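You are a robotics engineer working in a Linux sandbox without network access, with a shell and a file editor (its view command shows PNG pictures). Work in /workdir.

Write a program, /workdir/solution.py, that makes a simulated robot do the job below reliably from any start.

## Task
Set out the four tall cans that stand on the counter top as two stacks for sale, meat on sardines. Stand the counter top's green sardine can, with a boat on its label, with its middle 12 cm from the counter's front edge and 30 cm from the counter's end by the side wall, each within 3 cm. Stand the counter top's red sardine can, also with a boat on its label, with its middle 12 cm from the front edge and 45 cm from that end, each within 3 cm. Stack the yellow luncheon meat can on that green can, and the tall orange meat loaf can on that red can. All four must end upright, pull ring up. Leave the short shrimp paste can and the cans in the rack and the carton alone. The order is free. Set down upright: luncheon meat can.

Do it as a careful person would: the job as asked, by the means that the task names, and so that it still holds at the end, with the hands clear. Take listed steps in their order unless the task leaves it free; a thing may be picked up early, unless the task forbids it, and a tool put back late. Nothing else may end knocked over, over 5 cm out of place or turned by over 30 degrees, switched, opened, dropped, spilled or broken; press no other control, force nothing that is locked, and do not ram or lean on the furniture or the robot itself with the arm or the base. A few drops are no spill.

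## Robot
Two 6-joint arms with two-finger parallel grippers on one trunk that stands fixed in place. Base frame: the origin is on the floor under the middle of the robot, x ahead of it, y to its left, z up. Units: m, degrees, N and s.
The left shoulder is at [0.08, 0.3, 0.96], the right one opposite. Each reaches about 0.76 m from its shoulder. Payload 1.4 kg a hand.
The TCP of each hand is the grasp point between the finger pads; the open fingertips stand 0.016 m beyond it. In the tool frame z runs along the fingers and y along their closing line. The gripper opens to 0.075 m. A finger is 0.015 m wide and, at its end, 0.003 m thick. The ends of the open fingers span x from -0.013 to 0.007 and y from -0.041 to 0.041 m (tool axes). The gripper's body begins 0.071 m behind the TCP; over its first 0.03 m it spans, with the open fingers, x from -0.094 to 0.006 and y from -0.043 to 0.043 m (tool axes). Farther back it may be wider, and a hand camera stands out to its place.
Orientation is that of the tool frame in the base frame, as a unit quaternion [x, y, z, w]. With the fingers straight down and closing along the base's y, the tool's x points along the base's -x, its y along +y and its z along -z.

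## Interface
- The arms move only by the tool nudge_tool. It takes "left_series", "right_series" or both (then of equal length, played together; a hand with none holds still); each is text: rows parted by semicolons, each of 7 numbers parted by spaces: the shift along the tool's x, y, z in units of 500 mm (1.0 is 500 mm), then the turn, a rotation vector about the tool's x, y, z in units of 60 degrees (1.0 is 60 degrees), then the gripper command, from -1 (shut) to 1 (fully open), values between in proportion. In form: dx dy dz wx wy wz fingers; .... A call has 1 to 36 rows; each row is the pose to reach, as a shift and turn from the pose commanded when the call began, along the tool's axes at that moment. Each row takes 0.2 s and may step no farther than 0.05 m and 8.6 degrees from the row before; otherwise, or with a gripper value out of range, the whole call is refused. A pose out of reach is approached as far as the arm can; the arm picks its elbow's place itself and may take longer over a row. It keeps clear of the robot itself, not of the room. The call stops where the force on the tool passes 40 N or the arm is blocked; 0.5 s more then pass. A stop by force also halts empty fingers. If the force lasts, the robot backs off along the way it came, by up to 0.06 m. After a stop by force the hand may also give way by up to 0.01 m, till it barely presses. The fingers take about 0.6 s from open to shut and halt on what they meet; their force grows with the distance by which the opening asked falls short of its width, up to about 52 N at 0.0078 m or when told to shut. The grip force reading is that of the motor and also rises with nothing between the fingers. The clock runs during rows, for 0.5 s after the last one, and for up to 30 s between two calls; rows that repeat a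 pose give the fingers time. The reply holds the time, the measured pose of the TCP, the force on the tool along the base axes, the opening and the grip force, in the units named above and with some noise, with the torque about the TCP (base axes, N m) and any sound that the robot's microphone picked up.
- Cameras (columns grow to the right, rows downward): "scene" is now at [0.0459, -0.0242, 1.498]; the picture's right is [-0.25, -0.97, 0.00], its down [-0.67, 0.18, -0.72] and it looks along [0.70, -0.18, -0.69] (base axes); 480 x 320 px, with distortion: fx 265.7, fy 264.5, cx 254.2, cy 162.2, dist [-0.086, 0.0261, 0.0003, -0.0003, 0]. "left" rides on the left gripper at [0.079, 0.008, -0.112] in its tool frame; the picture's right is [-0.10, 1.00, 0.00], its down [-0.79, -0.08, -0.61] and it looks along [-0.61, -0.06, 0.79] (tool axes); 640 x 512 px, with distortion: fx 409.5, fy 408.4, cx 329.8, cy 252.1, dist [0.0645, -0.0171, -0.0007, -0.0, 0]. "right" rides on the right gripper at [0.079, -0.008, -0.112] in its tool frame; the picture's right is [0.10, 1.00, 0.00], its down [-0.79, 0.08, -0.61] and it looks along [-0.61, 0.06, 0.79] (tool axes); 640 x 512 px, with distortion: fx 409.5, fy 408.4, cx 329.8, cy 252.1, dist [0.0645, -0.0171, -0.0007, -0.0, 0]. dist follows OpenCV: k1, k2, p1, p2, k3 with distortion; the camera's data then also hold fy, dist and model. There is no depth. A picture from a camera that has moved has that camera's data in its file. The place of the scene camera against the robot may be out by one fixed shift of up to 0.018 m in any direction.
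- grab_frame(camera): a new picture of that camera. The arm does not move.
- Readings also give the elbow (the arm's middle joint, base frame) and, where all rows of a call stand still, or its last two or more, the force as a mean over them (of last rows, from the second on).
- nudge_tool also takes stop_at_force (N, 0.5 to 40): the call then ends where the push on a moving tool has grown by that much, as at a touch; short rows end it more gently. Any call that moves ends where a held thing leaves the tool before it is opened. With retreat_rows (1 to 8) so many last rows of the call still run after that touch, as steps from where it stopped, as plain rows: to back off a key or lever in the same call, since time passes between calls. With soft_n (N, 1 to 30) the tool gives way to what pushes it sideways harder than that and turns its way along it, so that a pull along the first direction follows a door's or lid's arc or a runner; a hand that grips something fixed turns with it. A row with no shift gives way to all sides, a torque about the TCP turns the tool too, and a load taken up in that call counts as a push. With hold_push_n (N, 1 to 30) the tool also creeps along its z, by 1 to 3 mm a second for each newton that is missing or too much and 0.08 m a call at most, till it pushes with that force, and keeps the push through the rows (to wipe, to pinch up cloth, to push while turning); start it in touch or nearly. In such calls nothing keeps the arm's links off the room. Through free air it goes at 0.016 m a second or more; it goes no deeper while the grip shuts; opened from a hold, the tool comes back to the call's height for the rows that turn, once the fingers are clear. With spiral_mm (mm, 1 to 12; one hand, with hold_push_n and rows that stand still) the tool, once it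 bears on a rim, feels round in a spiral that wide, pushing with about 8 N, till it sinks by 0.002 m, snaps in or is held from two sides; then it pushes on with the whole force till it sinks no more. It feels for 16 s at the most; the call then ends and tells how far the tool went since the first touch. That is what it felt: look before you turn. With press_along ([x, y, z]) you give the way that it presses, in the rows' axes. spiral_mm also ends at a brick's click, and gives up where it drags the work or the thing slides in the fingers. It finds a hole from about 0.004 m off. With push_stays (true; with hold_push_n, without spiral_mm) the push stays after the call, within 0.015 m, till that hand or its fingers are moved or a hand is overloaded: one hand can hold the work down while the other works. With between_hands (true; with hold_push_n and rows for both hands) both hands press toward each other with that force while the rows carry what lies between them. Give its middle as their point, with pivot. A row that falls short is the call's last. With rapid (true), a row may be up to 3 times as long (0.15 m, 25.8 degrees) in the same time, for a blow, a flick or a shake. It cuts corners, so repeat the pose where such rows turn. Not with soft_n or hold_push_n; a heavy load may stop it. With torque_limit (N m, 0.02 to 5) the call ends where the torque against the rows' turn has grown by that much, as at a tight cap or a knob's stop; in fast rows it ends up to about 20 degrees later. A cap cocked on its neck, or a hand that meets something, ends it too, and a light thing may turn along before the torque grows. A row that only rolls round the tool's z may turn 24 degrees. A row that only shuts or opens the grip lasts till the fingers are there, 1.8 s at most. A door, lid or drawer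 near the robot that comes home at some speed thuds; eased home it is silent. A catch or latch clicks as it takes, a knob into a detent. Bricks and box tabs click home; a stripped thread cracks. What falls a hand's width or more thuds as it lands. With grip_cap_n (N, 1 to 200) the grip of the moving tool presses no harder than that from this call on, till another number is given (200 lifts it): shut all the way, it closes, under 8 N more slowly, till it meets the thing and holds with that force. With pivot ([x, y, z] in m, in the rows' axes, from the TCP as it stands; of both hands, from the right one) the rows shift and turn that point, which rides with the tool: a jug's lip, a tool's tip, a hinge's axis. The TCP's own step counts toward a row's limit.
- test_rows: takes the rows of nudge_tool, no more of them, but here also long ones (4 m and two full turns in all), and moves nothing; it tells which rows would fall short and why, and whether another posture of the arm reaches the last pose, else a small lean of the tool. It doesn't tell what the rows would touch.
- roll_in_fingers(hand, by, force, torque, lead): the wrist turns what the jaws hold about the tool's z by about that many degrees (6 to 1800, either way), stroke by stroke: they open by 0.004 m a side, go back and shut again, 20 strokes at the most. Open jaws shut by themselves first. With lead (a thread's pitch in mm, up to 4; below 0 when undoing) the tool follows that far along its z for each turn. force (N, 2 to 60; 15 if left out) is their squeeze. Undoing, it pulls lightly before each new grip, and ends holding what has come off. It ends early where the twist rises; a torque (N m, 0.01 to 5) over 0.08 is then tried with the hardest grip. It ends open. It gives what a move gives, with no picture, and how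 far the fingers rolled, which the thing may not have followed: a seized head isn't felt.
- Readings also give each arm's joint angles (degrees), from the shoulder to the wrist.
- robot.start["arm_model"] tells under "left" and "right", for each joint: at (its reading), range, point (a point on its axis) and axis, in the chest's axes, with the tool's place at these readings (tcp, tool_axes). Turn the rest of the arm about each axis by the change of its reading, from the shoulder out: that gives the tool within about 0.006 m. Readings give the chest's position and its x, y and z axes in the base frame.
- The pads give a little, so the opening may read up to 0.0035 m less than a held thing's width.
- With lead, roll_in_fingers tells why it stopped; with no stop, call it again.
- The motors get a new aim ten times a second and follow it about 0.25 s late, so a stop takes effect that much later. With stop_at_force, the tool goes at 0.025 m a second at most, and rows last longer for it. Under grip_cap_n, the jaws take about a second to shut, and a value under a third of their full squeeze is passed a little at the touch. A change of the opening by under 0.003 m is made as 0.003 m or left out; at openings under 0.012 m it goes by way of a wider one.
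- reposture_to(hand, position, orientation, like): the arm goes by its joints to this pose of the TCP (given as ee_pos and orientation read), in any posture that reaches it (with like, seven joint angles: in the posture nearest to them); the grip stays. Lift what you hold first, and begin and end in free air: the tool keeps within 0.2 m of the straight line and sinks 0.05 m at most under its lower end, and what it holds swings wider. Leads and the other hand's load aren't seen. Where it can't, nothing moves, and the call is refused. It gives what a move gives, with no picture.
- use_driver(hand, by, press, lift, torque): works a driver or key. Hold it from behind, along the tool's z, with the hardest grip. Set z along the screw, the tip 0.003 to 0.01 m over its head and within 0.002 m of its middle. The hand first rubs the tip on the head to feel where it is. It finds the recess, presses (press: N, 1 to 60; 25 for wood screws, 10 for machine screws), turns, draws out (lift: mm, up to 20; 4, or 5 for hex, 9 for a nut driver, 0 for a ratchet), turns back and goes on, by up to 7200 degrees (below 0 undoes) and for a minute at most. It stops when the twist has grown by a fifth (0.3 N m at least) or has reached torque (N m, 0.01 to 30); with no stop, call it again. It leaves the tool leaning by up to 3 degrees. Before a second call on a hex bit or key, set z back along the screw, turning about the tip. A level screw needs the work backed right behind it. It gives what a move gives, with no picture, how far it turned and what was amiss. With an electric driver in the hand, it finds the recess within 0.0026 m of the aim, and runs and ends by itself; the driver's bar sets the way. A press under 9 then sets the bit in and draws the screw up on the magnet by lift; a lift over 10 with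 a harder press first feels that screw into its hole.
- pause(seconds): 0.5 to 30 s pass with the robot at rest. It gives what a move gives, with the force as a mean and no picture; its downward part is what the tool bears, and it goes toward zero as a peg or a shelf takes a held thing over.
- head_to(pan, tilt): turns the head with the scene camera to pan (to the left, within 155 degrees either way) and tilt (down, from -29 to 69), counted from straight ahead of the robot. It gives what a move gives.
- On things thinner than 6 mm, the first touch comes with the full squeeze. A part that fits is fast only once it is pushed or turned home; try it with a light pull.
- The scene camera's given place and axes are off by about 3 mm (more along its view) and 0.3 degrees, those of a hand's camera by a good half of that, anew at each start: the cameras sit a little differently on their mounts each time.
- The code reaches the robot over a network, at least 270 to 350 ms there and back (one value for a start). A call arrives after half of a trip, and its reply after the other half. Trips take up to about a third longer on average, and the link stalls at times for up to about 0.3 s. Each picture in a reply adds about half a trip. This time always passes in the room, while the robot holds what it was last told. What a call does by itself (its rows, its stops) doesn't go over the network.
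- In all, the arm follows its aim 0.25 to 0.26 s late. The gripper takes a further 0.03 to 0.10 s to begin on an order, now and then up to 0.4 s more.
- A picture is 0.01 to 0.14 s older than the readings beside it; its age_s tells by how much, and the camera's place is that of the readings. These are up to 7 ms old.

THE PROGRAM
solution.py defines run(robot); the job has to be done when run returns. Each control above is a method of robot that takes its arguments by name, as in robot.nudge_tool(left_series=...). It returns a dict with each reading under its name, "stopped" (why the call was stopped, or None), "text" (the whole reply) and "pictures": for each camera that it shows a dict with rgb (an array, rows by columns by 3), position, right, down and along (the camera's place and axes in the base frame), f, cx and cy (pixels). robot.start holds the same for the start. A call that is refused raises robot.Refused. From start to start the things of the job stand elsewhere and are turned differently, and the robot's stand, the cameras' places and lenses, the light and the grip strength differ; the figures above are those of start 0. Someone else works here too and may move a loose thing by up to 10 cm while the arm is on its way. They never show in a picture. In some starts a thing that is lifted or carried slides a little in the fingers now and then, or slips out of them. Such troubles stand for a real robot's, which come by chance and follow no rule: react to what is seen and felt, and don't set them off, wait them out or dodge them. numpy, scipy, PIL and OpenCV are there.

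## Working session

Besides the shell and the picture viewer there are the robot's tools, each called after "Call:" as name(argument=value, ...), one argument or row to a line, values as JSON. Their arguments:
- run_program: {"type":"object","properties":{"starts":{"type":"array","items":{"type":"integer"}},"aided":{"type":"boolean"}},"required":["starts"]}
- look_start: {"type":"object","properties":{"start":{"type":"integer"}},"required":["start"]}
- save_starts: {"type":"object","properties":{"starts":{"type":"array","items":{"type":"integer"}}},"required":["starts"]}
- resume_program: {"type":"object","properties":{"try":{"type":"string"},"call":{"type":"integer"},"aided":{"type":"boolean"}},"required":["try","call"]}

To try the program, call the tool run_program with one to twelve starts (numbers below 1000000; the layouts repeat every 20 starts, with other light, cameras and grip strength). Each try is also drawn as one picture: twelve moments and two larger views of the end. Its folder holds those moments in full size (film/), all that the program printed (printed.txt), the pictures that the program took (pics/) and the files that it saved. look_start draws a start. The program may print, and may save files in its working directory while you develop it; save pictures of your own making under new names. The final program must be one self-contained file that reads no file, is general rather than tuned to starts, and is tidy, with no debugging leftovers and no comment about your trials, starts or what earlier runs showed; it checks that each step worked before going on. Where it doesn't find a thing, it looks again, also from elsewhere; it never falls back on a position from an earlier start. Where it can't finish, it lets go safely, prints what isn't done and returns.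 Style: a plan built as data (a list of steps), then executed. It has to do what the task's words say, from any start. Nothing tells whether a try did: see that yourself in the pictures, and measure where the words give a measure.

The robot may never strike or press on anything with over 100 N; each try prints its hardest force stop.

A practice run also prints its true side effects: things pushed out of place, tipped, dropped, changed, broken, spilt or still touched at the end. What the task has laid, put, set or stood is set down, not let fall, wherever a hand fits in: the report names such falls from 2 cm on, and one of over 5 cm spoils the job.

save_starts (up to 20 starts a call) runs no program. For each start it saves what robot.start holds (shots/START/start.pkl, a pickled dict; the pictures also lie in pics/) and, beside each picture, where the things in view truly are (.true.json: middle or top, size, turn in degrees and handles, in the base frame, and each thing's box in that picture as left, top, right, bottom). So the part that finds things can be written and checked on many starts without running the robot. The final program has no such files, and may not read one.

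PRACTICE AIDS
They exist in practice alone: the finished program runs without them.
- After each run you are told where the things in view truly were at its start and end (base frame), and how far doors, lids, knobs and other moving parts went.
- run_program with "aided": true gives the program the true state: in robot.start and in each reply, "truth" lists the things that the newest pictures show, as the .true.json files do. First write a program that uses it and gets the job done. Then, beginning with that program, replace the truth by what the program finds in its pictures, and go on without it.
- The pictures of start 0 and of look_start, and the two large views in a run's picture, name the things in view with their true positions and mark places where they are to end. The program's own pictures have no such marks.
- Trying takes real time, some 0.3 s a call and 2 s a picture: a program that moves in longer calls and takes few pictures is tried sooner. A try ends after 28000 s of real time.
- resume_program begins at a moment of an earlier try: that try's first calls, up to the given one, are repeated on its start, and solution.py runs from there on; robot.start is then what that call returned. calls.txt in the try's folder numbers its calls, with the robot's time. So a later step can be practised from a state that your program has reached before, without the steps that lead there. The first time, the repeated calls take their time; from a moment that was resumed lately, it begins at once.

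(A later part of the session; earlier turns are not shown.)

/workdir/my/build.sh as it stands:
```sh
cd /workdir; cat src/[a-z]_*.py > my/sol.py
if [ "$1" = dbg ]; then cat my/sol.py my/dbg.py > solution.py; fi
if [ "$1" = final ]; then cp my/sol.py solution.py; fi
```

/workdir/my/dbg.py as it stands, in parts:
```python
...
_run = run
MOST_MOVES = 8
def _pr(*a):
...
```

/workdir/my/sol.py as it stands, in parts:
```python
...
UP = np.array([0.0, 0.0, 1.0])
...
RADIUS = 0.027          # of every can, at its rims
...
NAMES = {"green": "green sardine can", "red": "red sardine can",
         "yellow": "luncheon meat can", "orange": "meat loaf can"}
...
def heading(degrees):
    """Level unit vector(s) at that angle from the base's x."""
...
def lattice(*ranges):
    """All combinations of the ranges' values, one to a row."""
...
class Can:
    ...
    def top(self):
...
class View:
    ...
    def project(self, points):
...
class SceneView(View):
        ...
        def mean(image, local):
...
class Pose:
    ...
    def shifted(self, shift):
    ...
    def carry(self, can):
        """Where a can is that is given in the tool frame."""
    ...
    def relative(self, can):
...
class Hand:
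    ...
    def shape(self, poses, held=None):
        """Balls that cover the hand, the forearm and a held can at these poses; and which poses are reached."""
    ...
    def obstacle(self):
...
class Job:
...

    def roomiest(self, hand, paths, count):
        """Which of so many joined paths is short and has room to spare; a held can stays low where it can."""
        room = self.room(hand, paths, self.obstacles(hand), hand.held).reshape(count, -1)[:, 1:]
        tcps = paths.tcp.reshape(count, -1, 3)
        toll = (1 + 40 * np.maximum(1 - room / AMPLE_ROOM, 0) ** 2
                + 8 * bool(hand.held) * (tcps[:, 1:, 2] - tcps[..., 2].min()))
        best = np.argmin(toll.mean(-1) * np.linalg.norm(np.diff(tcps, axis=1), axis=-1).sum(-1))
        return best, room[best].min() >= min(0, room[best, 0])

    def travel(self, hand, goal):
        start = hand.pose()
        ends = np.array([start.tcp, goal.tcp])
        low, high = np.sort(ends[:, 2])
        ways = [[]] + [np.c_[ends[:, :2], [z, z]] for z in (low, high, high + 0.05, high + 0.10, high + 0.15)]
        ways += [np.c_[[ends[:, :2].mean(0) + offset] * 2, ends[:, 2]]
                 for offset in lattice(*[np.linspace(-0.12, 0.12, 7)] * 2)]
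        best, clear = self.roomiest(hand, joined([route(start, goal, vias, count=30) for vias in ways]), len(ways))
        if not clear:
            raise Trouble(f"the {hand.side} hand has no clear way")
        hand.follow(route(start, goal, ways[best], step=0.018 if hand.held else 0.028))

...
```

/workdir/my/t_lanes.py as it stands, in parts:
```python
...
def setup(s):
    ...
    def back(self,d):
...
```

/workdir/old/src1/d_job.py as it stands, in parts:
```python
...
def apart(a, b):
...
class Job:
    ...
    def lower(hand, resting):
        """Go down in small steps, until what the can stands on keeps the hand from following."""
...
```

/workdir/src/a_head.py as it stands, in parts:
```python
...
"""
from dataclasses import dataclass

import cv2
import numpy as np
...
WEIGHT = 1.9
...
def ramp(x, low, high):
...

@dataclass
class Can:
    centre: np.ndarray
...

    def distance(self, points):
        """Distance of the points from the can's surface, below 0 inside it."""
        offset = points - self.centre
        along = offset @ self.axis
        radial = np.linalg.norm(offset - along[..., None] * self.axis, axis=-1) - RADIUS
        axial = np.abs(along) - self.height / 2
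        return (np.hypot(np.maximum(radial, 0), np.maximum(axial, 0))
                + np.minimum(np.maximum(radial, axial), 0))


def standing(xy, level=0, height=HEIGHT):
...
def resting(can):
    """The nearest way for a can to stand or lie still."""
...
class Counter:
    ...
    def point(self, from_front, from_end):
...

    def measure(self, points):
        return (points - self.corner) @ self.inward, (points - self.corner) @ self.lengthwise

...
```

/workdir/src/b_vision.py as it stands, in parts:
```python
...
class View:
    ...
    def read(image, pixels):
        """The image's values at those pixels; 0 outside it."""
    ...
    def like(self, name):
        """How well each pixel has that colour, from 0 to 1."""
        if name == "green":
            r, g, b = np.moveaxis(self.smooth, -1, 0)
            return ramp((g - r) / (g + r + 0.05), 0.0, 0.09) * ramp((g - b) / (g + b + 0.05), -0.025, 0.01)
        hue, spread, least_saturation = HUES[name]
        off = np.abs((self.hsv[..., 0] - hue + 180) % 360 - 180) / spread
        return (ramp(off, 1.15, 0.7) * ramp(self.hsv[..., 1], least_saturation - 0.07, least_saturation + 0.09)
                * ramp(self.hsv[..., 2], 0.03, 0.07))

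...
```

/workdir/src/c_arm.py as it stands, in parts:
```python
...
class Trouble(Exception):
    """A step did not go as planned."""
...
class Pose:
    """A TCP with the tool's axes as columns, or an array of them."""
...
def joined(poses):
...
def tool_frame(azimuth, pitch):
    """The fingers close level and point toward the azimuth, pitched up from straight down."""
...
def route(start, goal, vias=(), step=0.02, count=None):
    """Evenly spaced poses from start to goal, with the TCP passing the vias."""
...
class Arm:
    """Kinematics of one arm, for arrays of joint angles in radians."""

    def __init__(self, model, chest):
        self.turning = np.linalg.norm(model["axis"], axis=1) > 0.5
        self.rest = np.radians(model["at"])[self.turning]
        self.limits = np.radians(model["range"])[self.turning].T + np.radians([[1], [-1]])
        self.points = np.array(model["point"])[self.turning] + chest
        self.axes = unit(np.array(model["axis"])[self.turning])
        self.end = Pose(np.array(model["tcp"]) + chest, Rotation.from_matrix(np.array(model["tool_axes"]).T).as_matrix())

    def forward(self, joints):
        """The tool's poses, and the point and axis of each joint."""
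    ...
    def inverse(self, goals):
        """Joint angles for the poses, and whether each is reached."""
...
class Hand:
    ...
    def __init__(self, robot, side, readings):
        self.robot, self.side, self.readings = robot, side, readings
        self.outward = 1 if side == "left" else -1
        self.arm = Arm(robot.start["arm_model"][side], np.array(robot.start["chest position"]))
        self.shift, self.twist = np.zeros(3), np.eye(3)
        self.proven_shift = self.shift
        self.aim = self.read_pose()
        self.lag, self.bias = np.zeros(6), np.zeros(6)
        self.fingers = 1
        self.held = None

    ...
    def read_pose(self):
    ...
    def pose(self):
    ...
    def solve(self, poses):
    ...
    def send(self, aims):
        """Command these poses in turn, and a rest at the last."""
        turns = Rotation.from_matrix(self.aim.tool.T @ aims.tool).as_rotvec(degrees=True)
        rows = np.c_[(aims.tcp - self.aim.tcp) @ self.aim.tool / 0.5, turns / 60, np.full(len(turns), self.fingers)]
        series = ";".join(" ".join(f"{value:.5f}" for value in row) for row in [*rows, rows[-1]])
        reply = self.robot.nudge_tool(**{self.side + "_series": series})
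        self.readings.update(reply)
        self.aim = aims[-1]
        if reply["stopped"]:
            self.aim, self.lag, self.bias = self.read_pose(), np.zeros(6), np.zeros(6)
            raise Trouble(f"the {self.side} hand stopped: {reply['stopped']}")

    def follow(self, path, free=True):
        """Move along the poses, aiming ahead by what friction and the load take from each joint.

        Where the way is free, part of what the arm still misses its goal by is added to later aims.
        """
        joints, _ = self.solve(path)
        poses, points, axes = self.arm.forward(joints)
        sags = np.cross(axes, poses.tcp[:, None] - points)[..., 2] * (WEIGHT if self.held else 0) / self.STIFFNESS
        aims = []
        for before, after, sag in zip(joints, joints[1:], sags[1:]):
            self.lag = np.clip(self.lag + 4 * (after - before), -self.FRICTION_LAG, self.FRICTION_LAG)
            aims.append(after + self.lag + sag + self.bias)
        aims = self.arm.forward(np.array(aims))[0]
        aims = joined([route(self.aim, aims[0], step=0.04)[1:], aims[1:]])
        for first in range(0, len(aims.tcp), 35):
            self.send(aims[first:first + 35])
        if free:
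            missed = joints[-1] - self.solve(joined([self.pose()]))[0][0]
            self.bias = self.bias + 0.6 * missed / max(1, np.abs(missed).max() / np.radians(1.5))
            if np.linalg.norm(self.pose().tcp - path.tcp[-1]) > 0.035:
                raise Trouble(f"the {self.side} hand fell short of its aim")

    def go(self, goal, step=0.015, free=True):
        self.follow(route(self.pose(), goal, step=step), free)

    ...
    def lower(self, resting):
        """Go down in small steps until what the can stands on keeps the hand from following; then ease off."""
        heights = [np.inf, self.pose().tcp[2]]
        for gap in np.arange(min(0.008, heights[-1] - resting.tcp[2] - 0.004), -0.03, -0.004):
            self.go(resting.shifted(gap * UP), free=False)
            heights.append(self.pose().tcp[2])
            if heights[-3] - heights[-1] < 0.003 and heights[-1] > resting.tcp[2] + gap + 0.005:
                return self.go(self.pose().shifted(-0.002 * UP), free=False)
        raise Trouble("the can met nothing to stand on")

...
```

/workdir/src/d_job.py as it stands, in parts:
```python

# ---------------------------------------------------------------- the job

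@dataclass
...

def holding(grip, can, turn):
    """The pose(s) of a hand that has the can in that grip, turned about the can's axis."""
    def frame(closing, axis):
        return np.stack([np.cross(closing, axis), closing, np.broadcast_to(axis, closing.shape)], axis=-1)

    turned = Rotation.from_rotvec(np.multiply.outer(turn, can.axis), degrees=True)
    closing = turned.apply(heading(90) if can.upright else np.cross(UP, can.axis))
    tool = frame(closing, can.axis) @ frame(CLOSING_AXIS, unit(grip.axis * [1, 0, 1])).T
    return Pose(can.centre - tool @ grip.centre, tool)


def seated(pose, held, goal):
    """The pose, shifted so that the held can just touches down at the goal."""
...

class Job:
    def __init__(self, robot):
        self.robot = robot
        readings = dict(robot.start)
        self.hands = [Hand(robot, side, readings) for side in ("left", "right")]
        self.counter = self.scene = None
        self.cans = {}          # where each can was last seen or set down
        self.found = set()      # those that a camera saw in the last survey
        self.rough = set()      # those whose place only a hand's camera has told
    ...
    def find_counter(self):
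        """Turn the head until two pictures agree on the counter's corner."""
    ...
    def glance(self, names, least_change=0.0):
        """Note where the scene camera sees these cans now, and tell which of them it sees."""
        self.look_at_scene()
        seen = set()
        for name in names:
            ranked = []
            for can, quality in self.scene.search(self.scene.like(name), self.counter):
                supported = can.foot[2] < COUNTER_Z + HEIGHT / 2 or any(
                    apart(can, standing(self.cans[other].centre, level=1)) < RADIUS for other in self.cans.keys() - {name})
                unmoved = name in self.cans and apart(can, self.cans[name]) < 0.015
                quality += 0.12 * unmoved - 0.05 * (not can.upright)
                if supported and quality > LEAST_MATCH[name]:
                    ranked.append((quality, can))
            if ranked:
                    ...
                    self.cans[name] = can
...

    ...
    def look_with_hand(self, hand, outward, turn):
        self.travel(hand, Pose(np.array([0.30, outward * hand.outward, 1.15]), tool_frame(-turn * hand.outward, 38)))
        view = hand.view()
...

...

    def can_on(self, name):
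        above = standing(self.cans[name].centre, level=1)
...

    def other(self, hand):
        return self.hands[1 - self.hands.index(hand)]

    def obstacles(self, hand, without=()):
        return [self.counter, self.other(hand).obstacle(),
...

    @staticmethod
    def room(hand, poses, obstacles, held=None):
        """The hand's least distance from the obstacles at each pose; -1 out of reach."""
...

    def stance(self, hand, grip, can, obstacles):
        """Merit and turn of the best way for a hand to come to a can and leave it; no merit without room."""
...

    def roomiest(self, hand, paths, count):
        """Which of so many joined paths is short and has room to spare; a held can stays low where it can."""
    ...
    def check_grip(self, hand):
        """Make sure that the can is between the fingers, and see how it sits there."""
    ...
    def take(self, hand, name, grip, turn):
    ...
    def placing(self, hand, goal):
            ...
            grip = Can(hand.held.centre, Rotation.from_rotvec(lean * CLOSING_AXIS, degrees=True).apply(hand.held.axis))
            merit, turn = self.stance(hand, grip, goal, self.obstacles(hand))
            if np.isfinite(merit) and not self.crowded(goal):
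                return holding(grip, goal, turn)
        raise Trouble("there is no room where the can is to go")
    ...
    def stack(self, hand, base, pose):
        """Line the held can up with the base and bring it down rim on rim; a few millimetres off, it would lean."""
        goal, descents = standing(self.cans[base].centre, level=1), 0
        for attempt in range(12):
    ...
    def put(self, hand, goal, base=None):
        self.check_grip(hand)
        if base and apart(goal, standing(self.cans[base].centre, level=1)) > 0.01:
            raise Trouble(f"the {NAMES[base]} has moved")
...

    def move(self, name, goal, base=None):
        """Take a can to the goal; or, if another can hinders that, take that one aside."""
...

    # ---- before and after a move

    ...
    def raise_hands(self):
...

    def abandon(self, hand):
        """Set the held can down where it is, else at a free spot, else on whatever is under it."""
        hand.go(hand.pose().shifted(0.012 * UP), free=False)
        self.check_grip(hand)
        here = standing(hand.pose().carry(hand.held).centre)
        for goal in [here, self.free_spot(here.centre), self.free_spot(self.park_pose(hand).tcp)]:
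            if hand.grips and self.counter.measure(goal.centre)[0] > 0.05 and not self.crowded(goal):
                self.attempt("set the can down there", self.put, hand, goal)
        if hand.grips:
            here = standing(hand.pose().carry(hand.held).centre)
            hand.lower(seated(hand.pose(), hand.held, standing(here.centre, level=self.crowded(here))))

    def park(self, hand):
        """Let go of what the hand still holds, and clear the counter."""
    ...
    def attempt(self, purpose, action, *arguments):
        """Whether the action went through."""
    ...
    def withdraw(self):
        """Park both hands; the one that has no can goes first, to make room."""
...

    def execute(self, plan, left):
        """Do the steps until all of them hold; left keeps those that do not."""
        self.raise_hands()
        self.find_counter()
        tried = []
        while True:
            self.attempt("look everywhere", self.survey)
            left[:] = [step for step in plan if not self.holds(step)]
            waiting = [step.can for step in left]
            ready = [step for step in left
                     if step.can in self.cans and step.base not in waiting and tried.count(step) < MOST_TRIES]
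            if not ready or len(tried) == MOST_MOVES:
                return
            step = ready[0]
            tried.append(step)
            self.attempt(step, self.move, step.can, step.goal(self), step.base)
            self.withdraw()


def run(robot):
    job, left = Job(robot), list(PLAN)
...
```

```bash
cd /workdir && python - <<'E'
p='src/a_head.py'; s=open(p).read()
s=s.replace('from dataclasses import dataclass\n','from dataclasses import dataclass\nfrom functools import cache, cached_property\n')
s=s.replace('@dataclass\nclass Can:','@dataclass(eq=False)\nclass Can:')
s=s.replace('''    def distance(self, points):
        """Distance of the points from the can's surface''','''    @cached_property
    def above(self):
        """The place of a can that is stacked on this one."""
        return standing(self.centre, level=1)

    def distance(self, points):
        """Distance of the points from the can's surface''')
s=s.replace('@dataclass\nclass Counter:','@dataclass(eq=False)\nclass Counter:')
s=s.replace('''    def measure(self, points):''','''    @cache
    def place(self, from_front, from_end):
        return standing(self.point(from_front, from_end))

    def measure(self, points):''')
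open(p,'w').write(s)

p='src/b_vision.py'; s=open(p).read()
s=s.replace('''            return ramp((g - r) / (g + r + 0.05), 0.0, 0.09) * ramp((g - b) / (g + b + 0.05), -0.025, 0.01)
''','''            return (ramp((g - r) / (g + r + 0.05), 0.0, 0.09) * ramp((g - b) / (g + b + 0.05), -0.025, 0.01)
                    * ramp(r, 0.65, 0.5))
''')
open(p,'w').write(s)

p='src/c_arm.py'; s=open(p).read()
s=s.replace('@dataclass\nclass Balls:','@dataclass(eq=False)\nclass Balls:')
s=s.replace('''    """Kinematics of one arm, for arrays of joint angles in radians."""
''','''    """Kinematics of one arm, for arrays of joint angles in radians."""
    ELBOW, STRAIGHTEST = 2, np.radians(24)      # any straighter, the arm does not follow well
''')
s=s.replace('''        self.points = np.array(model["point"])[self.turning] + chest
''','''        self.limits[0, self.ELBOW] = self.STRAIGHTEST
        self.points = np.array(model["point"])[self.turning] + chest
''')
s=s.replace('''        self.aim = self.read_pose()
        self.lag, self.bias = np.zeros(6), np.zeros(6)
''','''        self.aim, self.lag = self.read_pose(), np.zeros(6)
''')
old=s[s.index("        self.aim = aims[-1]\n"):s.index("    def go(self")]
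s=s.replace(old,'''        self.aim = aims[-1]
        if reply["stopped"] or "out of reach" in reply["text"]:
            self.aim, self.lag = self.read_pose(), np.zeros(6)
        if reply["stopped"]:
            raise Trouble(f"the {self.side} hand stopped: {reply['stopped']}")

    def follow(self, path, free=True):
        """Move along the poses, aiming ahead by what friction and the load take from each joint.

        Where the way is free, part of what the arm still misses its goal by is added to later aims.
        """
        joints, _ = self.solve(path)
        poses, points, axes = self.arm.forward(joints)
        sags = np.cross(axes, poses.tcp[:, None] - points)[..., 2] * (WEIGHT if self.held else 0) / self.STIFFNESS
        aims = []
        for before, after, sag in zip(joints, joints[1:], sags[1:]):
            self.lag = np.clip(self.lag + 4 * (after - before), -self.FRICTION_LAG, self.FRICTION_LAG)
            aims.append(after + self.lag + sag)
        poses = self.arm.forward(np.array(aims))[0]
        poses = joined([route(self.aim, poses[0], step=0.04)[1:], poses[1:]])
        for first in range(0, len(poses.tcp), 35):
            self.send(poses[first:first + 35])
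        if free:
            missed = joints[-1] - self.solve(joined([self.pose()]))[0]
            self.aim = self.arm.forward(aims[-1] - 0.6 * missed / max(1, np.abs(missed).max() / np.radians(2)))[0][0]
            if np.linalg.norm(self.pose().tcp - path.tcp[-1]) > 0.035:
                raise Trouble(f"the {self.side} hand fell short of its aim")

''')
s=s.replace("if heights[-3] - heights[-1] < 0.003 and heights[-1] > resting.tcp[2] + gap + 0.005:","if heights[-3] - heights[-1] < 0.002 and heights[-1] > resting.tcp[2] + gap + 0.007:")
open(p,'w').write(s)
E
python - <<'E'
import sys; sys.path.insert(0,'/workdir/my')
import os; os.chdir('/workdir')
from t_lanes import *
J=setup(0)
for h in J.hands[:1]:
  for out,turn in ((0.30,30),(0.10,5)):
    for z in (1.10,1.15):
        for pitch in (38,44,48):
            j,ok=h.solve(joined([Pose(np.array([0.30,out,z]),tool_frame(-turn,pitch))])); print(out,z,pitch,ok,np.degrees(j))
E
```

```text
0.3 1.1 38 [ True] [[-10.5 -21.6  97.9  73.   66.4 -34. ]]
0.3 1.1 44 [ True] [[-14.  -25.9 102.9  68.2  61.1 -34.8]]
0.3 1.1 48 [ True] [[-16.5 -28.6 106.3  64.9  57.4 -35.2]]
0.3 1.15 38 [ True] [[-10.5 -15.5  80.7  84.1  66.4 -34. ]]
0.3 1.15 44 [ True] [[-14.  -20.   86.5  78.8  61.1 -34.8]]
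0.3 1.15 48 [ True] [[-16.5 -22.9  90.3  75.2  57.4 -35.2]]
0.1 1.1 38 [ True] [[ 48.4  -6.2  86.6  70.  115.   36.7]]
0.1 1.1 44 [ True] [[ 50.9 -10.5  92.8  63.7 119.9  36.6]]
0.1 1.1 48 [ True] [[ 52.7 -13.2  97.   59.4 123.3  36.3]]
0.1 1.15 38 [ True] [[ 48.4  -0.2  67.9  82.7 115.   36.7]]
0.1 1.15 44 [ True] [[ 50.9  -5.2  75.6  75.7 119.9  36.6]]
0.1 1.15 48 [ True] [[ 52.7  -8.3  80.5  71.  123.3  36.3]]
```

```bash
cd /workdir && python - <<'E'
p='src/c_arm.py'; s=open(p).read()
s=s.replace('''            self.aim = self.arm.forward(aims[-1] - 0.6 * missed / max(1, np.abs(missed).max() / np.radians(2)))[0][0]
''','''            missed *= 0.6 / max(1, np.abs(missed).max() / np.radians(2))
            self.aim = self.arm.forward(self.arm.inverse(joined([self.aim]))[0] - missed)[0][0]
''')
s=s.replace('''        self.limits[0, self.ELBOW] = self.STRAIGHTEST
''','')
s=s.replace('''    ELBOW, STRAIGHTEST = 2, np.radians(24)      # any straighter, the arm does not follow well
''','')
open(p,'w').write(s)
E
sed -n 60,100p src/c_arm.py
```

```text
@dataclass(eq=False)
class Balls:
    """A shape made of balls."""
    centres: np.ndarray
    radii: np.ndarray

    def distance(self, points):
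        return (cdist(points.reshape(-1, 3), self.centres) - self.radii).min(-1).reshape(points.shape[:-1])


class Arm:
    """Kinematics of one arm, for arrays of joint angles in radians."""

    def __init__(self, model, chest):
        self.turning = np.linalg.norm(model["axis"], axis=1) > 0.5
        self.rest = np.radians(model["at"])[self.turning]
        self.limits = np.radians(model["range"])[self.turning].T + np.radians([[1], [-1]])
        self.points = np.array(model["point"])[self.turning] + chest
        self.axes = unit(np.array(model["axis"])[self.turning])
        self.end = Pose(np.array(model["tcp"]) + chest, Rotation.from_matrix(np.array(model["tool_axes"]).T).as_matrix())

    def forward(self, joints):
        """The tool's poses, and the point and axis of each joint."""
        turn, shift = np.tile(np.eye(3), (len(joints), 1, 1)), 0.0
        points, axes = [], []
        for point, axis, angle in zip(self.points, self.axes, (joints - self.rest).T):
            points.append(turn @ point + shift)
            axes.append(turn @ axis)
            turn = turn @ Rotation.from_rotvec(np.outer(angle, axis)).as_matrix()
            shift = points[-1] - turn @ point
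        return Pose(turn @ self.end.tcp + shift, turn @ self.end.tool), np.stack(points, 1), np.stack(axes, 1)

    def inverse(self, goals):
        """Joint angles for the poses, and whether each is reached."""
        joints = np.tile(self.rest, (len(goals.tcp), 1))
        missing = np.ones(len(joints), bool)
        for _ in range(30):
            now, points, axes = self.forward(joints[missing])
            wanted = goals[missing]
            error = np.c_[wanted.tcp - now.tcp, 0.1 * np.cross(now.tool, wanted.tool, axis=1).sum(-1)]
            effect = np.concatenate([np.cross(axes, now.tcp[:, None] - points), 0.2 * axes], axis=-1)
```

```bash
cd /workdir && python - <<'E'
s=open('src/d_job.py').read()
head='''

# ---------------------------------------------------------------- planning

def can_on(cans, name):
    return any(apart(can, cans[name].above) < RADIUS for other, can in cans.items() if other != name)


def crowded(cans, goal):
    return any(apart(can, goal) < 2 * RADIUS + 0.015 for can in cans)


class Step:
    base = None

    def concerns(self):
        return {self.can, self.base or self.can}

    def holds(self, counter, cans):
        can = cans[self.can]
        return can.upright and apart(can, self.goal(counter, cans)) < self.tolerance(cans)


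@dataclass
class Stand(Step):
    """Stand a can at a measured spot of the counter top."""
    can: str
    from_front: float
    from_end: float

    def __str__(self):
        return (f"stand the {NAMES[self.can]} {self.from_front * 100:.0f} cm from the front edge "
                f"and {self.from_end * 100:.0f} cm from the end")

    def goal(self, counter, cans):
        return counter.place(self.from_front, self.from_end)

    def tolerance(self, cans):
        return 0.023 if can_on(cans, self.can) else 0.017


@dataclass
class Stack(Step):
    """Stack a can on another."""
    can: str
    base: str

    def __str__(self):
        return f"stack the {NAMES[self.can]} on the {NAMES[self.base]}"

    def goal(self, counter, cans):
        return cans[self.base].above

    def tolerance(self, cans):
        return 0.0105


PLAN = [
    Stand("green", from_front=0.12, from_end=0.30),
    Stand("red", from_front=0.12, from_end=0.45),
    Stack("yellow", base="green"),
    Stack("orange", base="red"),
]

GRIPS = [(55, 0.007), (47, 0.005), (62, 0.017), (68, 0.025)]    # pitch, height over the can's middle
TURNS = np.arange(-75, 76, 7.5)     # the directions from which a hand may come to a can
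LOOKS = [0.16, 0.11, 0.07, 0.04]    # how far back along the fingers the hand looks on its way to a can
HOVER = 0.024                       # a can is carried this high over where it stands
CLOSE = 0.006                       # and lined up with the can under it at this height
AMPLE_ROOM, LEAST_ROOM = 0.022, 0.004
SIDINGS = lattice([0.10, 0.17], [0.12, 0.19, 0.56, 0.63])       # where a can may wait: from the front, from the end
HOPELESS = 20                       # the effort of a move that cannot be made; a plain one takes 1


@cache
def grip_at(pitch, height, depth=0.004):
    """A can in the tool frame, as the fingers take it at that pitch and height."""
    return Pose(np.array([depth, 0, height]), tool_frame(0, pitch)).relative(Can(np.zeros(3), UP))


'''
mid=s[s.index('def holding(grip'):s.index('class Job:')]
planner='''class Lanes:
    """The ways for a hand with that grip to come to a can and leave it, one for each of TURNS."""

    def __init__(self, hand, grip, can):
        poses = holding(grip, can, TURNS)
        lanes = [poses.back(distance) for distance in (0, 0.02, *LOOKS)] + [poses.shifted(HOVER * UP)]
        self.centres, self.radii, reached = hand.shape(joined(lanes))
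        elbow = np.degrees(hand.solve(poses)[0][:, 2])
        self.effort = 0.005 * np.abs(TURNS + 30 * hand.outward) + 4 * ramp(elbow, 42, 22) ** 2
        self.effort[~reached.reshape(len(lanes), -1).all(0) | (elbow < 22)] = HOPELESS
        self.room = cache(self.room)

    def room(self, obstacle):
        return (obstacle.distance(self.centres) - self.radii).min(-1).reshape(-1, len(TURNS)).min(0)

    def easiest(self, obstacles, shunned=()):
        """Effort and turn of the best lane.  It is hard to pass things closely, and with the elbow straight."""
        room = np.min([self.room(obstacle) for obstacle in obstacles], axis=0)
        effort = self.effort + (np.maximum(AMPLE_ROOM - room, 0) / 0.009) ** 2 + HOPELESS * (room < LEAST_ROOM)
        effort = effort + 0.5 * sum(np.abs(TURNS - turn) < 12 for turn in shunned)
        return effort.min(), TURNS[np.argmin(effort)]


@dataclass
class Move:
    """A can taken from its place to a goal, which is on the base or else on the counter top."""
    can: str
    goal: Can
    base: str
    hand: Hand
    grip: Can
    turn: float


class Planner:
    """Chooses the next move by playing the steps through, in every order that they allow."""

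    def __init__(self, steps, counter, hands, failed):
        self.steps, self.counter, self.failed = steps, counter, failed
        self.surroundings = {hand: [counter, other.obstacle()] for hand, other in zip(hands, hands[::-1])}
        self.lanes = cache(Lanes)

    def easiest_move(self, cans, name, goal, base):
        """The least effort to take that can to the goal, and the move; None if there is none."""
        can, others = cans[name], [can for other, can in cans.items() if other != name]
        options = [(HOPELESS, None)]
        if can.upright and not can_on(cans, name) and not crowded(others, goal):
            for hand, surroundings in self.surroundings.items():
                shunned = [move.turn for move in self.failed if move.can == name and move.hand is hand]
                across = max(-hand.outward * (can.centre[1] + goal.centre[1]), 0)
                for pitch, height in GRIPS:
                    grip = grip_at(pitch, height)
                    taking, turn = self.lanes(hand, grip, can).easiest(surroundings + others, shunned)
                    leaving, _ = self.lanes(hand, grip, goal).easiest(surroundings + others)
                    effort = 1 + taking + leaving + across + 0.02 * abs(pitch - 55)
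                    options.append((effort, Move(name, goal, base, hand, grip, turn)))
        return min(options, key=lambda option: option[0])

    def easiest_way(self, cans, sidings=()):
        """The least effort to make all steps hold, and the first move, which may take a can to a siding."""
        left = [step for step in self.steps if not step.holds(self.counter, cans)]
        if not left:
            return 0, None
        waiting = [step.can for step in left]
        wishes = [(step.can, step.goal(self.counter, cans), step.base) for step in left if step.base not in waiting]
        wishes += [(name, siding, None) for name in NAMES if name in cans for siding in sidings]
        options = []
        for name, goal, base in wishes:
            effort, move = self.easiest_move(cans, name, goal, base)
            options.append((effort + 0.99 * self.easiest_way({**cans, name: goal})[0], move))
        return min(options, key=lambda option: option[0])


# ---------------------------------------------------------------- the job

MOST_MOVES = 20
HEAD_POSES = [(-14, 46), (-5, 50), (-22, 52), (3, 44), (-10, 38)]
LOOKOUTS = [(0.30, 30), (0.10, 5)]  # how far out a hand goes to look for a can, and how far it turns inward
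LEAST_MATCH = {"green": 0.6, "red": 0.78, "yellow": 0.7, "orange": 0.9}


'''
job=s[s.index('class Job:'):]
def cut(a,b,new=''):
    global job
    i=job.index(a); j=job.index(b,i); job=job[:i]+new+job[j:]
job=job.replace("apart(can, standing(self.cans[other].centre, level=1)) < RADIUS","apart(can, self.cans[other].above) < RADIUS")
job=job.replace("np.array([0.30, outward * hand.outward, 1.15]), tool_frame(-turn * hand.outward, 38)","np.array([0.30, outward * hand.outward, 1.11]), tool_frame(-turn * hand.outward, 41)")
cut("    def can_on(self","    def other(self",'''    def sidings(self):
        """Those places for a can to wait at which the scene camera last saw bare."""
        places = [self.counter.place(*spot) for spot in SIDINGS]
        ring = RADIUS * heading(np.arange(0, 360, 30))
        return [place for place in places
                if self.scene.read(self.scene.bare, self.scene.project(place.foot + ring)).mean() > 0.6]

    # ---- getting about

''')
cut("    def obstacles(self","    @staticmethod\n    def room",'''    def obstacles(self, hand):
        return [self.counter, self.other(hand).obstacle(), *self.cans.values()]

''')
cut("    def stance(self","    def roomiest(self")
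job=job.replace('''            merit, turn = self.stance(hand, grip, goal, self.obstacles(hand))
            if np.isfinite(merit) and not self.crowded(goal):
''','''            effort, turn = Lanes(hand, grip, goal).easiest(self.obstacles(hand))
            if effort < HOPELESS and not crowded(self.cans.values(), goal):
''')
job=job.replace("goal, descents = standing(self.cans[base].centre, level=1), 0","goal, descents = self.cans[base].above, 0")
job=job.replace("apart(goal, standing(self.cans[base].centre, level=1)) > 0.01","apart(goal, self.cans[base].above) > 0.01")
cut("    def move(self","    # ---- before and after",'''    def make(self, move):
        self.take(move.hand, move.can, move.grip, move.turn)
        self.put(move.hand, move.goal, move.base)

''')
cut("    def abandon(self","    def park(self",'''    def abandon(self, hand):
        """Set the held can down where it is, else at a siding, else on whatever is under it."""
        hand.go(hand.pose().shifted(0.012 * UP), free=False)
        self.check_grip(hand)
        here = standing(hand.pose().carry(hand.held).centre)
        for goal in [here, *sorted(self.sidings(), key=lambda siding: apart(siding, here))]:
            if hand.grips and self.counter.measure(goal.centre)[0] > 0.05 and not crowded(self.cans.values(), goal):
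                self.attempt("set the can down there", self.put, hand, goal)
        if hand.grips:
            here = standing(hand.pose().carry(hand.held).centre)
            hand.lower(seated(hand.pose(), hand.held, here.above if crowded(self.cans.values(), here) else here))

''')
cut("    def execute(self","def run(robot)",'''    def execute(self, plan, left):
        """Make moves until all steps hold; left keeps those that do not."""
        self.raise_hands()
        self.find_counter()
        failed = []
        for made in range(MOST_MOVES + 1):
            self.attempt("look everywhere", self.survey)
            left[:] = [step for step in plan if not (step.concerns() <= self.found and step.holds(self.counter, self.cans))]
            steps = [step for step in plan if step.concerns() <= self.cans.keys()]
            _, move = Planner(steps, self.counter, self.hands, failed).easiest_way(self.cans, self.sidings())
            if move is None or made == MOST_MOVES:
                return
            if not self.attempt(f"move the {NAMES[move.can]}", self.make, move):
                failed.append(move)
            self.withdraw()


''')
open('src/d_plan.py','w').write((head+mid+planner[:planner.index('\n# ---------------------------------------------------------------- the job')]).rstrip('\n')+'\n')
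open('src/e_job.py','w').write('\n'+planner[planner.index('\n# ---------------------------------------------------------------- the job'):]+job)
import os; os.remove('src/d_job.py')
E
sh my/build.sh dbg
cat > my/t_plan.py <<'E'
import sys,time,json; sys.path.insert(0,'my')
from t_lanes import *
for s in (map(int,sys.argv[1:]) if len(sys.argv)>1 else range(20)):
    J=setup(s); o='%2d'%s; t0=time.time()
    sid=[J.counter.place(*p) for p in SIDINGS]
    while True:
        P=Planner(PLAN,J.counter,J.hands,[]); e,m=P.easiest_way(J.cans,sid)
        if m is None: break
        ob=P.surroundings[m.hand]+[c for k,c in J.cans.items() if k!=m.can]
        L=P.lanes(m.hand,m.grip,J.cans[m.can]); room=np.min([L.room(x) for x in ob],0)[list(TURNS).index(m.turn)]
        e1=P.easiest_move(J.cans,m.can,m.goal,m.base)[0]
        o+='| %s%s %s p%2.0f az%3.0f r%2.0f e%.1f'%(m.can[0].upper(),'>(%.2f %.2f)'%J.counter.measure(m.goal.centre) if m.goal in sid else '',m.hand.side[0],np.degrees(np.arctan2(-m.grip.axis[0],-m.grip.axis[2])),m.turn,room*1000,e1)
        J.cans[m.can]=m.goal
    print(o,'left %.1f'%e,'%.0fs'%(time.time()-t0),flush=True)
E
(python my/t_plan.py 0 1 2 3 4 5 6 7 8 9 > my/p1.txt &) ; python my/t_plan.py 10 11 12 13 14 15 16 17 18 19 > my/p2.txt; sleep 20; cat my/p1.txt my/p2.txt
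```

```text
 0| O>(0.10 0.12) r p62 az 45 r15 e1.8| R l p55 az-30 r23 e1.0| O r p55 az 30 r30 e1.0| G r p55 az 30 r23 e1.0| Y r p55 az 52 r18 e1.4 left 0.0 17s
 1| O>(0.10 0.12) r p55 az 30 r16 e1.5| R l p55 az-30 r23 e1.0| O r p55 az 30 r30 e1.0| G r p55 az 30 r23 e1.0| Y r p55 az 75 r23 e1.3 left 0.0 19s
 2| O>(0.10 0.12) r p55 az 30 r23 e1.0| R l p55 az-30 r23 e1.0| O r p55 az 30 r30 e1.0| G r p55 az 30 r23 e1.0| Y r p55 az 68 r18 e1.4 left 0.0 14s
 3| G r p55 az 30 r23 e1.0| R l p55 az-30 r23 e1.0| O l p55 az-68 r23 e1.2| Y r p55 az 75 r18 e1.4 left 0.0 11s
 4| G r p55 az 30 r23 e1.0| R l p55 az-30 r23 e1.0| O l p55 az-60 r23 e1.1| Y r p47 az 52 r19 e1.4 left 0.0 11s
 5| O>(0.10 0.12) r p55 az 22 r21 e1.0| G r p55 az 15 r23 e1.1| Y l p55 az-60 r21 e1.3| R l p55 az-30 r23 e1.0| O r p55 az 30 r30 e1.0 left 0.0 13s
 6| G r p55 az 30 r23 e1.0| R l p55 az-30 r23 e1.0| O l p55 az-52 r23 e1.1| Y r p62 az 52 r15 e1.8 left 0.0 11s
 7| R l p55 az-30 r23 e1.0| O r p47 az 60 r16 e1.9| G r p55 az 30 r23 e1.0| Y r p55 az 68 r23 e1.2 left 0.0 11s
 8| R l p55 az-30 r23 e1.0| G r p55 az 38 r23 e1.0| O l p55 az-68 r23 e1.2| Y r p55 az 68 r17 e1.5 left 0.0 11s
 9| G r p55 az 30 r23 e1.0| R l p55 az-30 r23 e1.0| Y r p55 az 68 r23 e1.2| O l p55 az-68 r17 e1.5 left 0.0 10s
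10| G r p55 az 30 r23 e1.0| R l p55 az-30 r23 e1.0| O l p55 az-68 r19 e1.3| Y r p55 az 75 r18 e1.4 left 0.0 14s
11| Y>(0.10 0.56) l p55 az-30 r23 e1.0| G r p55 az 30 r23 e1.0| Y l p55 az-30 r30 e1.0| R l p55 az-30 r23 e1.0| O l p55 az-60 r21 e1.2 left 0.0 16s
12| G r p55 az 30 r23 e1.0| R l p55 az-30 r23 e1.0| Y r p55 az 68 r19 e1.3| O l p47 az-45 r17 e1.6 left 0.0 11s
13| O>(0.10 0.12) r p55 az 15 r21 e1.1| G r p55 az 15 r23 e1.1| Y l p55 az-52 r21 e1.3| R l p55 az-30 r23 e1.0| O r p55 az 30 r30 e1.0 left 0.0 13s
14| O>(0.10 0.12) r p55 az 30 r22 e1.0| R l p55 az-30 r23 e1.0| O r p55 az 30 r30 e1.0| G r p55 az 30 r23 e1.0| Y r p55 az 68 r20 e1.2 left 0.0 14s
15| G r p55 az 30 r23 e1.0| R l p55 az-30 r23 e1.0| Y r p55 az 52 r23 e1.1| O l p55 az-52 r23 e1.1 left 0.0 10s
16| O>(0.10 0.12) r p55 az 30 r18 e1.2| R l p55 az-30 r23 e1.0| O r p55 az 30 r30 e1.0| G r p55 az 30 r23 e1.0| Y r p47 az 45 r17 e1.5 left 0.0 14s
17| O>(0.10 0.19) l p55 az 22 r23 e1.3| R l p55 az-30 r23 e1.0| O l p55 az-30 r30 e1.0| G r p55 az 38 r22 e1.0| Y r p55 az 75 r15 e1.8 left 0.0 15s
18| Y>(0.10 0.56) l p55 az-22 r22 e1.0| G r p55 az 30 r23 e1.0| Y l p55 az-30 r30 e1.0| R l p55 az-30 r23 e1.0| O l p55 az-60 r23 e1.1 left 0.0 15s
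19| R l p55 az-30 r23 e1.0| G r p55 az 45 r23 e1.1| Y r p55 az 52 r23 e1.1| O l p55 az-52 r23 e1.1 left 0.0 10s
```

```bash
cd /workdir && python - <<'E'
p='src/d_plan.py'; s=open(p).read()
s=s.replace("SIDINGS = lattice([0.10, 0.17], [0.12, 0.19, 0.56, 0.63])       # where a can may wait: from the front, from the end",
"# Where a can may wait: from the front edge, from the end.\nSIDINGS = [(0.11, 0.13), (0.18, 0.13), (0.11, 0.21), (0.11, 0.30), (0.11, 0.45), (0.11, 0.54), (0.11, 0.62), (0.18, 0.62)]")
s=s.replace("effort = 1 + taking + leaving + across + 0.02 * abs(pitch - 55)","effort = 1 + taking + leaving + across + 1.5 * apart(can, goal) + 0.02 * abs(pitch - 55)")
open(p,'w').write(s)
p='src/e_job.py'; s=open(p).read()
old=s[s.index("    def roomiest("):s.index("    def travel(")]
s=s.replace(old,'''    def roomiest(self, hand, paths, count):
        """Which of so many joined paths is short and has room to spare; a held can stays low, and off the edge."""
        room = self.room(hand, paths, self.obstacles(hand), hand.held).reshape(count, -1)[:, 1:]
        tcps = paths.tcp.reshape(count, -1, 3)
        toll = 1 + 40 * np.maximum(1 - room / AMPLE_ROOM, 0) ** 2
        if hand.held:
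            toll += 8 * (tcps[:, 1:, 2] - tcps[..., 2].min()) + 4 * ramp(self.counter.measure(tcps[:, 1:])[0], 0.09, 0.03)
        best = np.argmin(toll.mean(-1) * np.linalg.norm(np.diff(tcps, axis=1), axis=-1).sum(-1))
        return best, room[best].min() >= min(0, room[best, 0])

''')
open(p,'w').write(s)
E
sh my/build.sh dbg
(python my/t_plan.py 0 1 2 3 4 5 6 7 8 9 > my/p1.txt &) ; python my/t_plan.py 10 11 12 13 14 15 16 17 18 19 > my/p2.txt; sleep 15; cat my/p1.txt my/p2.txt
```

```text
 0| R>(0.11 0.45) l p55 az-60 r17 e1.7| G>(0.11 0.30) r p55 az 30 r23 e1.2| Y r p55 az 52 r23 e1.4| O l p55 az-68 r15 e2.0 left 0.0 14s
 1| R>(0.11 0.45) l p55 az-30 r23 e1.2| G>(0.11 0.30) r p55 az 30 r23 e1.1| Y r p55 az 60 r22 e1.4| O l p62 az-75 r13 e2.5 left 0.0 15s
 2| R>(0.11 0.45) l p55 az-30 r23 e1.2| G>(0.11 0.30) r p55 az 30 r23 e1.2| Y r p55 az 60 r22 e1.4| O l p55 az-75 r19 e1.6 left 0.0 13s
 3| G>(0.11 0.30) r p55 az 30 r23 e1.2| R>(0.11 0.45) l p55 az-30 r23 e1.2| O l p55 az-60 r23 e1.4| Y r p55 az 68 r21 e1.4 left 0.0 13s
 4| G>(0.11 0.30) r p55 az 30 r23 e1.2| R>(0.11 0.45) l p55 az-30 r23 e1.2| O l p55 az-45 r21 e1.3| Y r p55 az 68 r23 e1.4 left 0.0 11s
 5| G>(0.11 0.30) r p55 az 30 r23 e1.2| R>(0.11 0.45) l p55 az-30 r23 e1.2| Y r p55 az 75 r19 e1.6| O l p55 az-68 r16 e1.8 left 0.0 14s
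 6| G>(0.11 0.30) r p55 az 30 r23 e1.2| R>(0.11 0.45) l p55 az-30 r23 e1.2| O l p55 az-45 r23 e1.3| Y r p55 az 38 r20 e1.5 left 0.0 14s
 7| R>(0.11 0.45) l p55 az-30 r23 e1.2| G>(0.11 0.30) r p55 az 30 r23 e1.2| Y r p55 az 52 r21 e1.4| O l p55 az-75 r21 e1.5 left 0.0 13s
 8| G>(0.11 0.30) r p55 az 38 r23 e1.2| R>(0.11 0.45) l p55 az-30 r23 e1.2| O l p55 az-60 r23 e1.4| Y r p55 az 60 r21 e1.4 left 0.0 16s
 9| R>(0.11 0.45) l p55 az-30 r23 e1.2| G>(0.11 0.30) r p55 az 30 r23 e1.2| Y r p55 az 52 r21 e1.4| O l p55 az-68 r23 e1.4 left 0.0 15s
10| G>(0.11 0.30) r p55 az 30 r23 e1.2| R>(0.11 0.45) l p55 az-30 r23 e1.2| O l p55 az-60 r23 e1.4| Y r p55 az 68 r23 e1.4 left 0.0 17s
11| G>(0.11 0.30) r p55 az 30 r23 e1.2| R>(0.11 0.45) l p55 az-30 r23 e1.2| O l p55 az-52 r23 e1.4| Y r p55 az 75 r22 e1.4 left 0.0 14s
12| R>(0.11 0.45) l p55 az-30 r23 e1.2| G>(0.11 0.30) r p55 az 30 r23 e1.2| O l p55 az-60 r23 e1.4| Y r p55 az 60 r22 e1.5 left 0.0 14s
13| G>(0.11 0.30) r p55 az 30 r23 e1.2| R>(0.11 0.45) l p55 az-30 r23 e1.2| O l p55 az-68 r21 e1.4| Y r p55 az 68 r21 e1.4 left 0.0 12s
14| R>(0.11 0.45) l p55 az-30 r23 e1.2| G>(0.11 0.30) r p55 az 30 r23 e1.2| Y r p55 az 60 r23 e1.4| O l p55 az-75 r15 e2.0 left 0.0 11s
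15| G>(0.11 0.30) r p55 az 30 r23 e1.2| R>(0.11 0.45) l p55 az-30 r23 e1.2| O l p55 az-38 r23 e1.3| Y r p55 az 38 r22 e1.3 left 0.0 13s
16| R>(0.11 0.45) l p55 az-30 r21 e1.2| G>(0.11 0.30) r p55 az 30 r23 e1.2| Y r p55 az 60 r22 e1.4| O l p62 az-68 r14 e2.2 left 0.0 13s
17| R>(0.11 0.45) l p55 az-30 r23 e1.2| G>(0.11 0.30) r p55 az 38 r22 e1.2| O l p55 az-68 r22 e1.4| Y r p55 az 75 r23 e1.4 left 0.0 14s
18| G>(0.11 0.30) r p55 az 30 r23 e1.2| R>(0.11 0.45) l p55 az-30 r23 e1.2| O l p55 az-45 r21 e1.4| Y r p55 az 75 r16 e1.9 left 0.0 13s
19| R>(0.11 0.45) l p55 az-30 r23 e1.2| G>(0.11 0.30) r p55 az 45 r23 e1.3| O l p55 az-38 r22 e1.3| Y r p55 az 45 r23 e1.3 left 0.0 12s
```

```bash
cd /workdir && python - <<'E'
p='src/d_plan.py'; s=open(p).read()
s=s.replace("[(0.11, 0.13), (0.18, 0.13), (0.11, 0.21), (0.11, 0.30), (0.11, 0.45), (0.11, 0.54), (0.11, 0.62), (0.18, 0.62)]","[(0.12, 0.13), (0.19, 0.13), (0.10, 0.21), (0.12, 0.30), (0.12, 0.45), (0.10, 0.54), (0.12, 0.62), (0.19, 0.62)]")
open(p,'w').write(s)
E
sh my/build.sh dbg
(python my/t_plan.py 0 1 2 3 4 5 6 7 8 9 > my/p1.txt &) ; python my/t_plan.py 10 11 12 13 14 15 16 17 18 19 > my/p2.txt; sleep 15; cat my/p1.txt my/p2.txt | sed 's/G>(0.12 0.30)/G/; s/R>(0.12 0.45)/R/'
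```

```text
 0| O>(0.12 0.30) r p62 az 45 r15 e2.2| R l p55 az-30 r23 e1.2| O l p55 az-30 r24 e1.3| G r p55 az 30 r23 e1.2| Y r p55 az 52 r18 e1.6 left 0.0 15s
 1| O>(0.12 0.30) r p55 az 30 r16 e2.0| R l p55 az-30 r23 e1.1| O l p55 az-30 r24 e1.3| G r p55 az 30 r23 e1.1| Y r p55 az 75 r23 e1.5 left 0.0 12s
 2| O>(0.12 0.30) r p55 az 30 r23 e1.3| R l p55 az-30 r23 e1.2| O r p55 az 30 r24 e1.3| G r p55 az 30 r23 e1.2| Y r p55 az 68 r18 e1.7 left 0.0 13s
 3| R l p55 az-30 r23 e1.2| G r p55 az 30 r23 e1.2| O l p55 az-68 r23 e1.4| Y r p55 az 75 r18 e1.7 left 0.0 10s
 4| R l p55 az-30 r23 e1.2| G r p55 az 30 r23 e1.2| O l p55 az-60 r23 e1.4| Y r p47 az 52 r19 e1.6 left 0.0 13s
 5| O>(0.12 0.13) r p55 az 22 r21 e1.5| G r p55 az  0 r23 e1.3| Y l p55 az-60 r21 e1.5| R l p55 az-30 r23 e1.2| O r p55 az 30 r24 e1.5 left 0.0 12s
 6| R l p55 az-30 r23 e1.2| G r p55 az 30 r23 e1.2| O l p55 az-52 r23 e1.4| Y r p62 az 52 r15 e2.1 left 0.0 13s
 7| R l p55 az-30 r23 e1.2| O r p47 az 60 r16 e2.1| G r p55 az 30 r23 e1.2| Y r p55 az 68 r23 e1.4 left 0.0 11s
 8| R l p55 az-30 r23 e1.2| G r p55 az 38 r23 e1.2| O l p55 az-68 r23 e1.4| Y r p55 az 68 r17 e1.7 left 0.0 11s
 9| R l p55 az-30 r23 e1.2| G r p55 az 30 r23 e1.2| Y r p55 az 68 r23 e1.4| O l p55 az-68 r17 e1.7 left 0.0 14s
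10| R l p55 az-30 r23 e1.1| G r p55 az 30 r23 e1.2| O l p55 az-68 r19 e1.5| Y r p55 az 75 r18 e1.6 left 0.0 11s
11| G r p55 az 30 r23 e1.2| R l p55 az-30 r23 e1.2| O l p55 az-60 r21 e1.4| Y r p62 az 75 r13 e2.5 left 0.0 12s
12| R l p55 az-30 r23 e1.1| G r p55 az 30 r23 e1.2| Y r p55 az 68 r19 e1.6| O l p47 az-45 r17 e1.8 left 0.0 13s
13| G r p55 az 30 r23 e1.2| R l p55 az-30 r23 e1.2| O l p55 az-75 r16 e1.8| Y r p62 az 75 r15 e2.2 left 0.0 10s
14| O>(0.12 0.30) r p55 az 30 r22 e1.3| R l p55 az-30 r23 e1.2| O l p55 az-30 r24 e1.3| G r p55 az 30 r23 e1.2| Y r p55 az 68 r20 e1.5 left 0.0 15s
15| G r p55 az 30 r23 e1.2| R l p55 az-30 r23 e1.2| O l p55 az-52 r23 e1.4| Y r p55 az 52 r23 e1.4 left 0.0 10s
16| O>(0.12 0.30) r p55 az 30 r18 e1.4| R l p55 az-30 r23 e1.2| O r p55 az 30 r24 e1.3| G r p55 az 30 r23 e1.2| Y r p47 az 45 r17 e1.8 left 0.0 12s
17| R l p55 az-30 r23 e1.2| G r p55 az 38 r22 e1.2| Y r p55 az 75 r15 e2.1| O l p55 az-68 r12 e2.7 left 0.0 10s
18| Y>(0.12 0.45) l p55 az-22 r22 e1.3| G r p55 az 30 r23 e1.2| Y l p55 az-30 r24 e1.3| R l p55 az-30 r23 e1.2| O l p55 az-60 r23 e1.4 left 0.0 12s
19| R l p55 az-30 r23 e1.2| G r p55 az 45 r23 e1.3| Y r p55 az 52 r23 e1.4| O l p55 az-52 r23 e1.4 left 0.0 13s
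```

```bash
cd /workdir && sed -i 's/^MOST_MOVES = 8/MOST_MOVES = 10/; s/, .bias., np.round(np.degrees(self.bias), 1).tolist()//' my/dbg.py && grep -n "bias" my/dbg.py; sh my/build.sh dbg; python -c "import ast;ast.parse(open('solution.py').read())"; python -m pyflakes my/sol.py 2>&1 | head
```

```text
python3.13: No module named pyflakes
```

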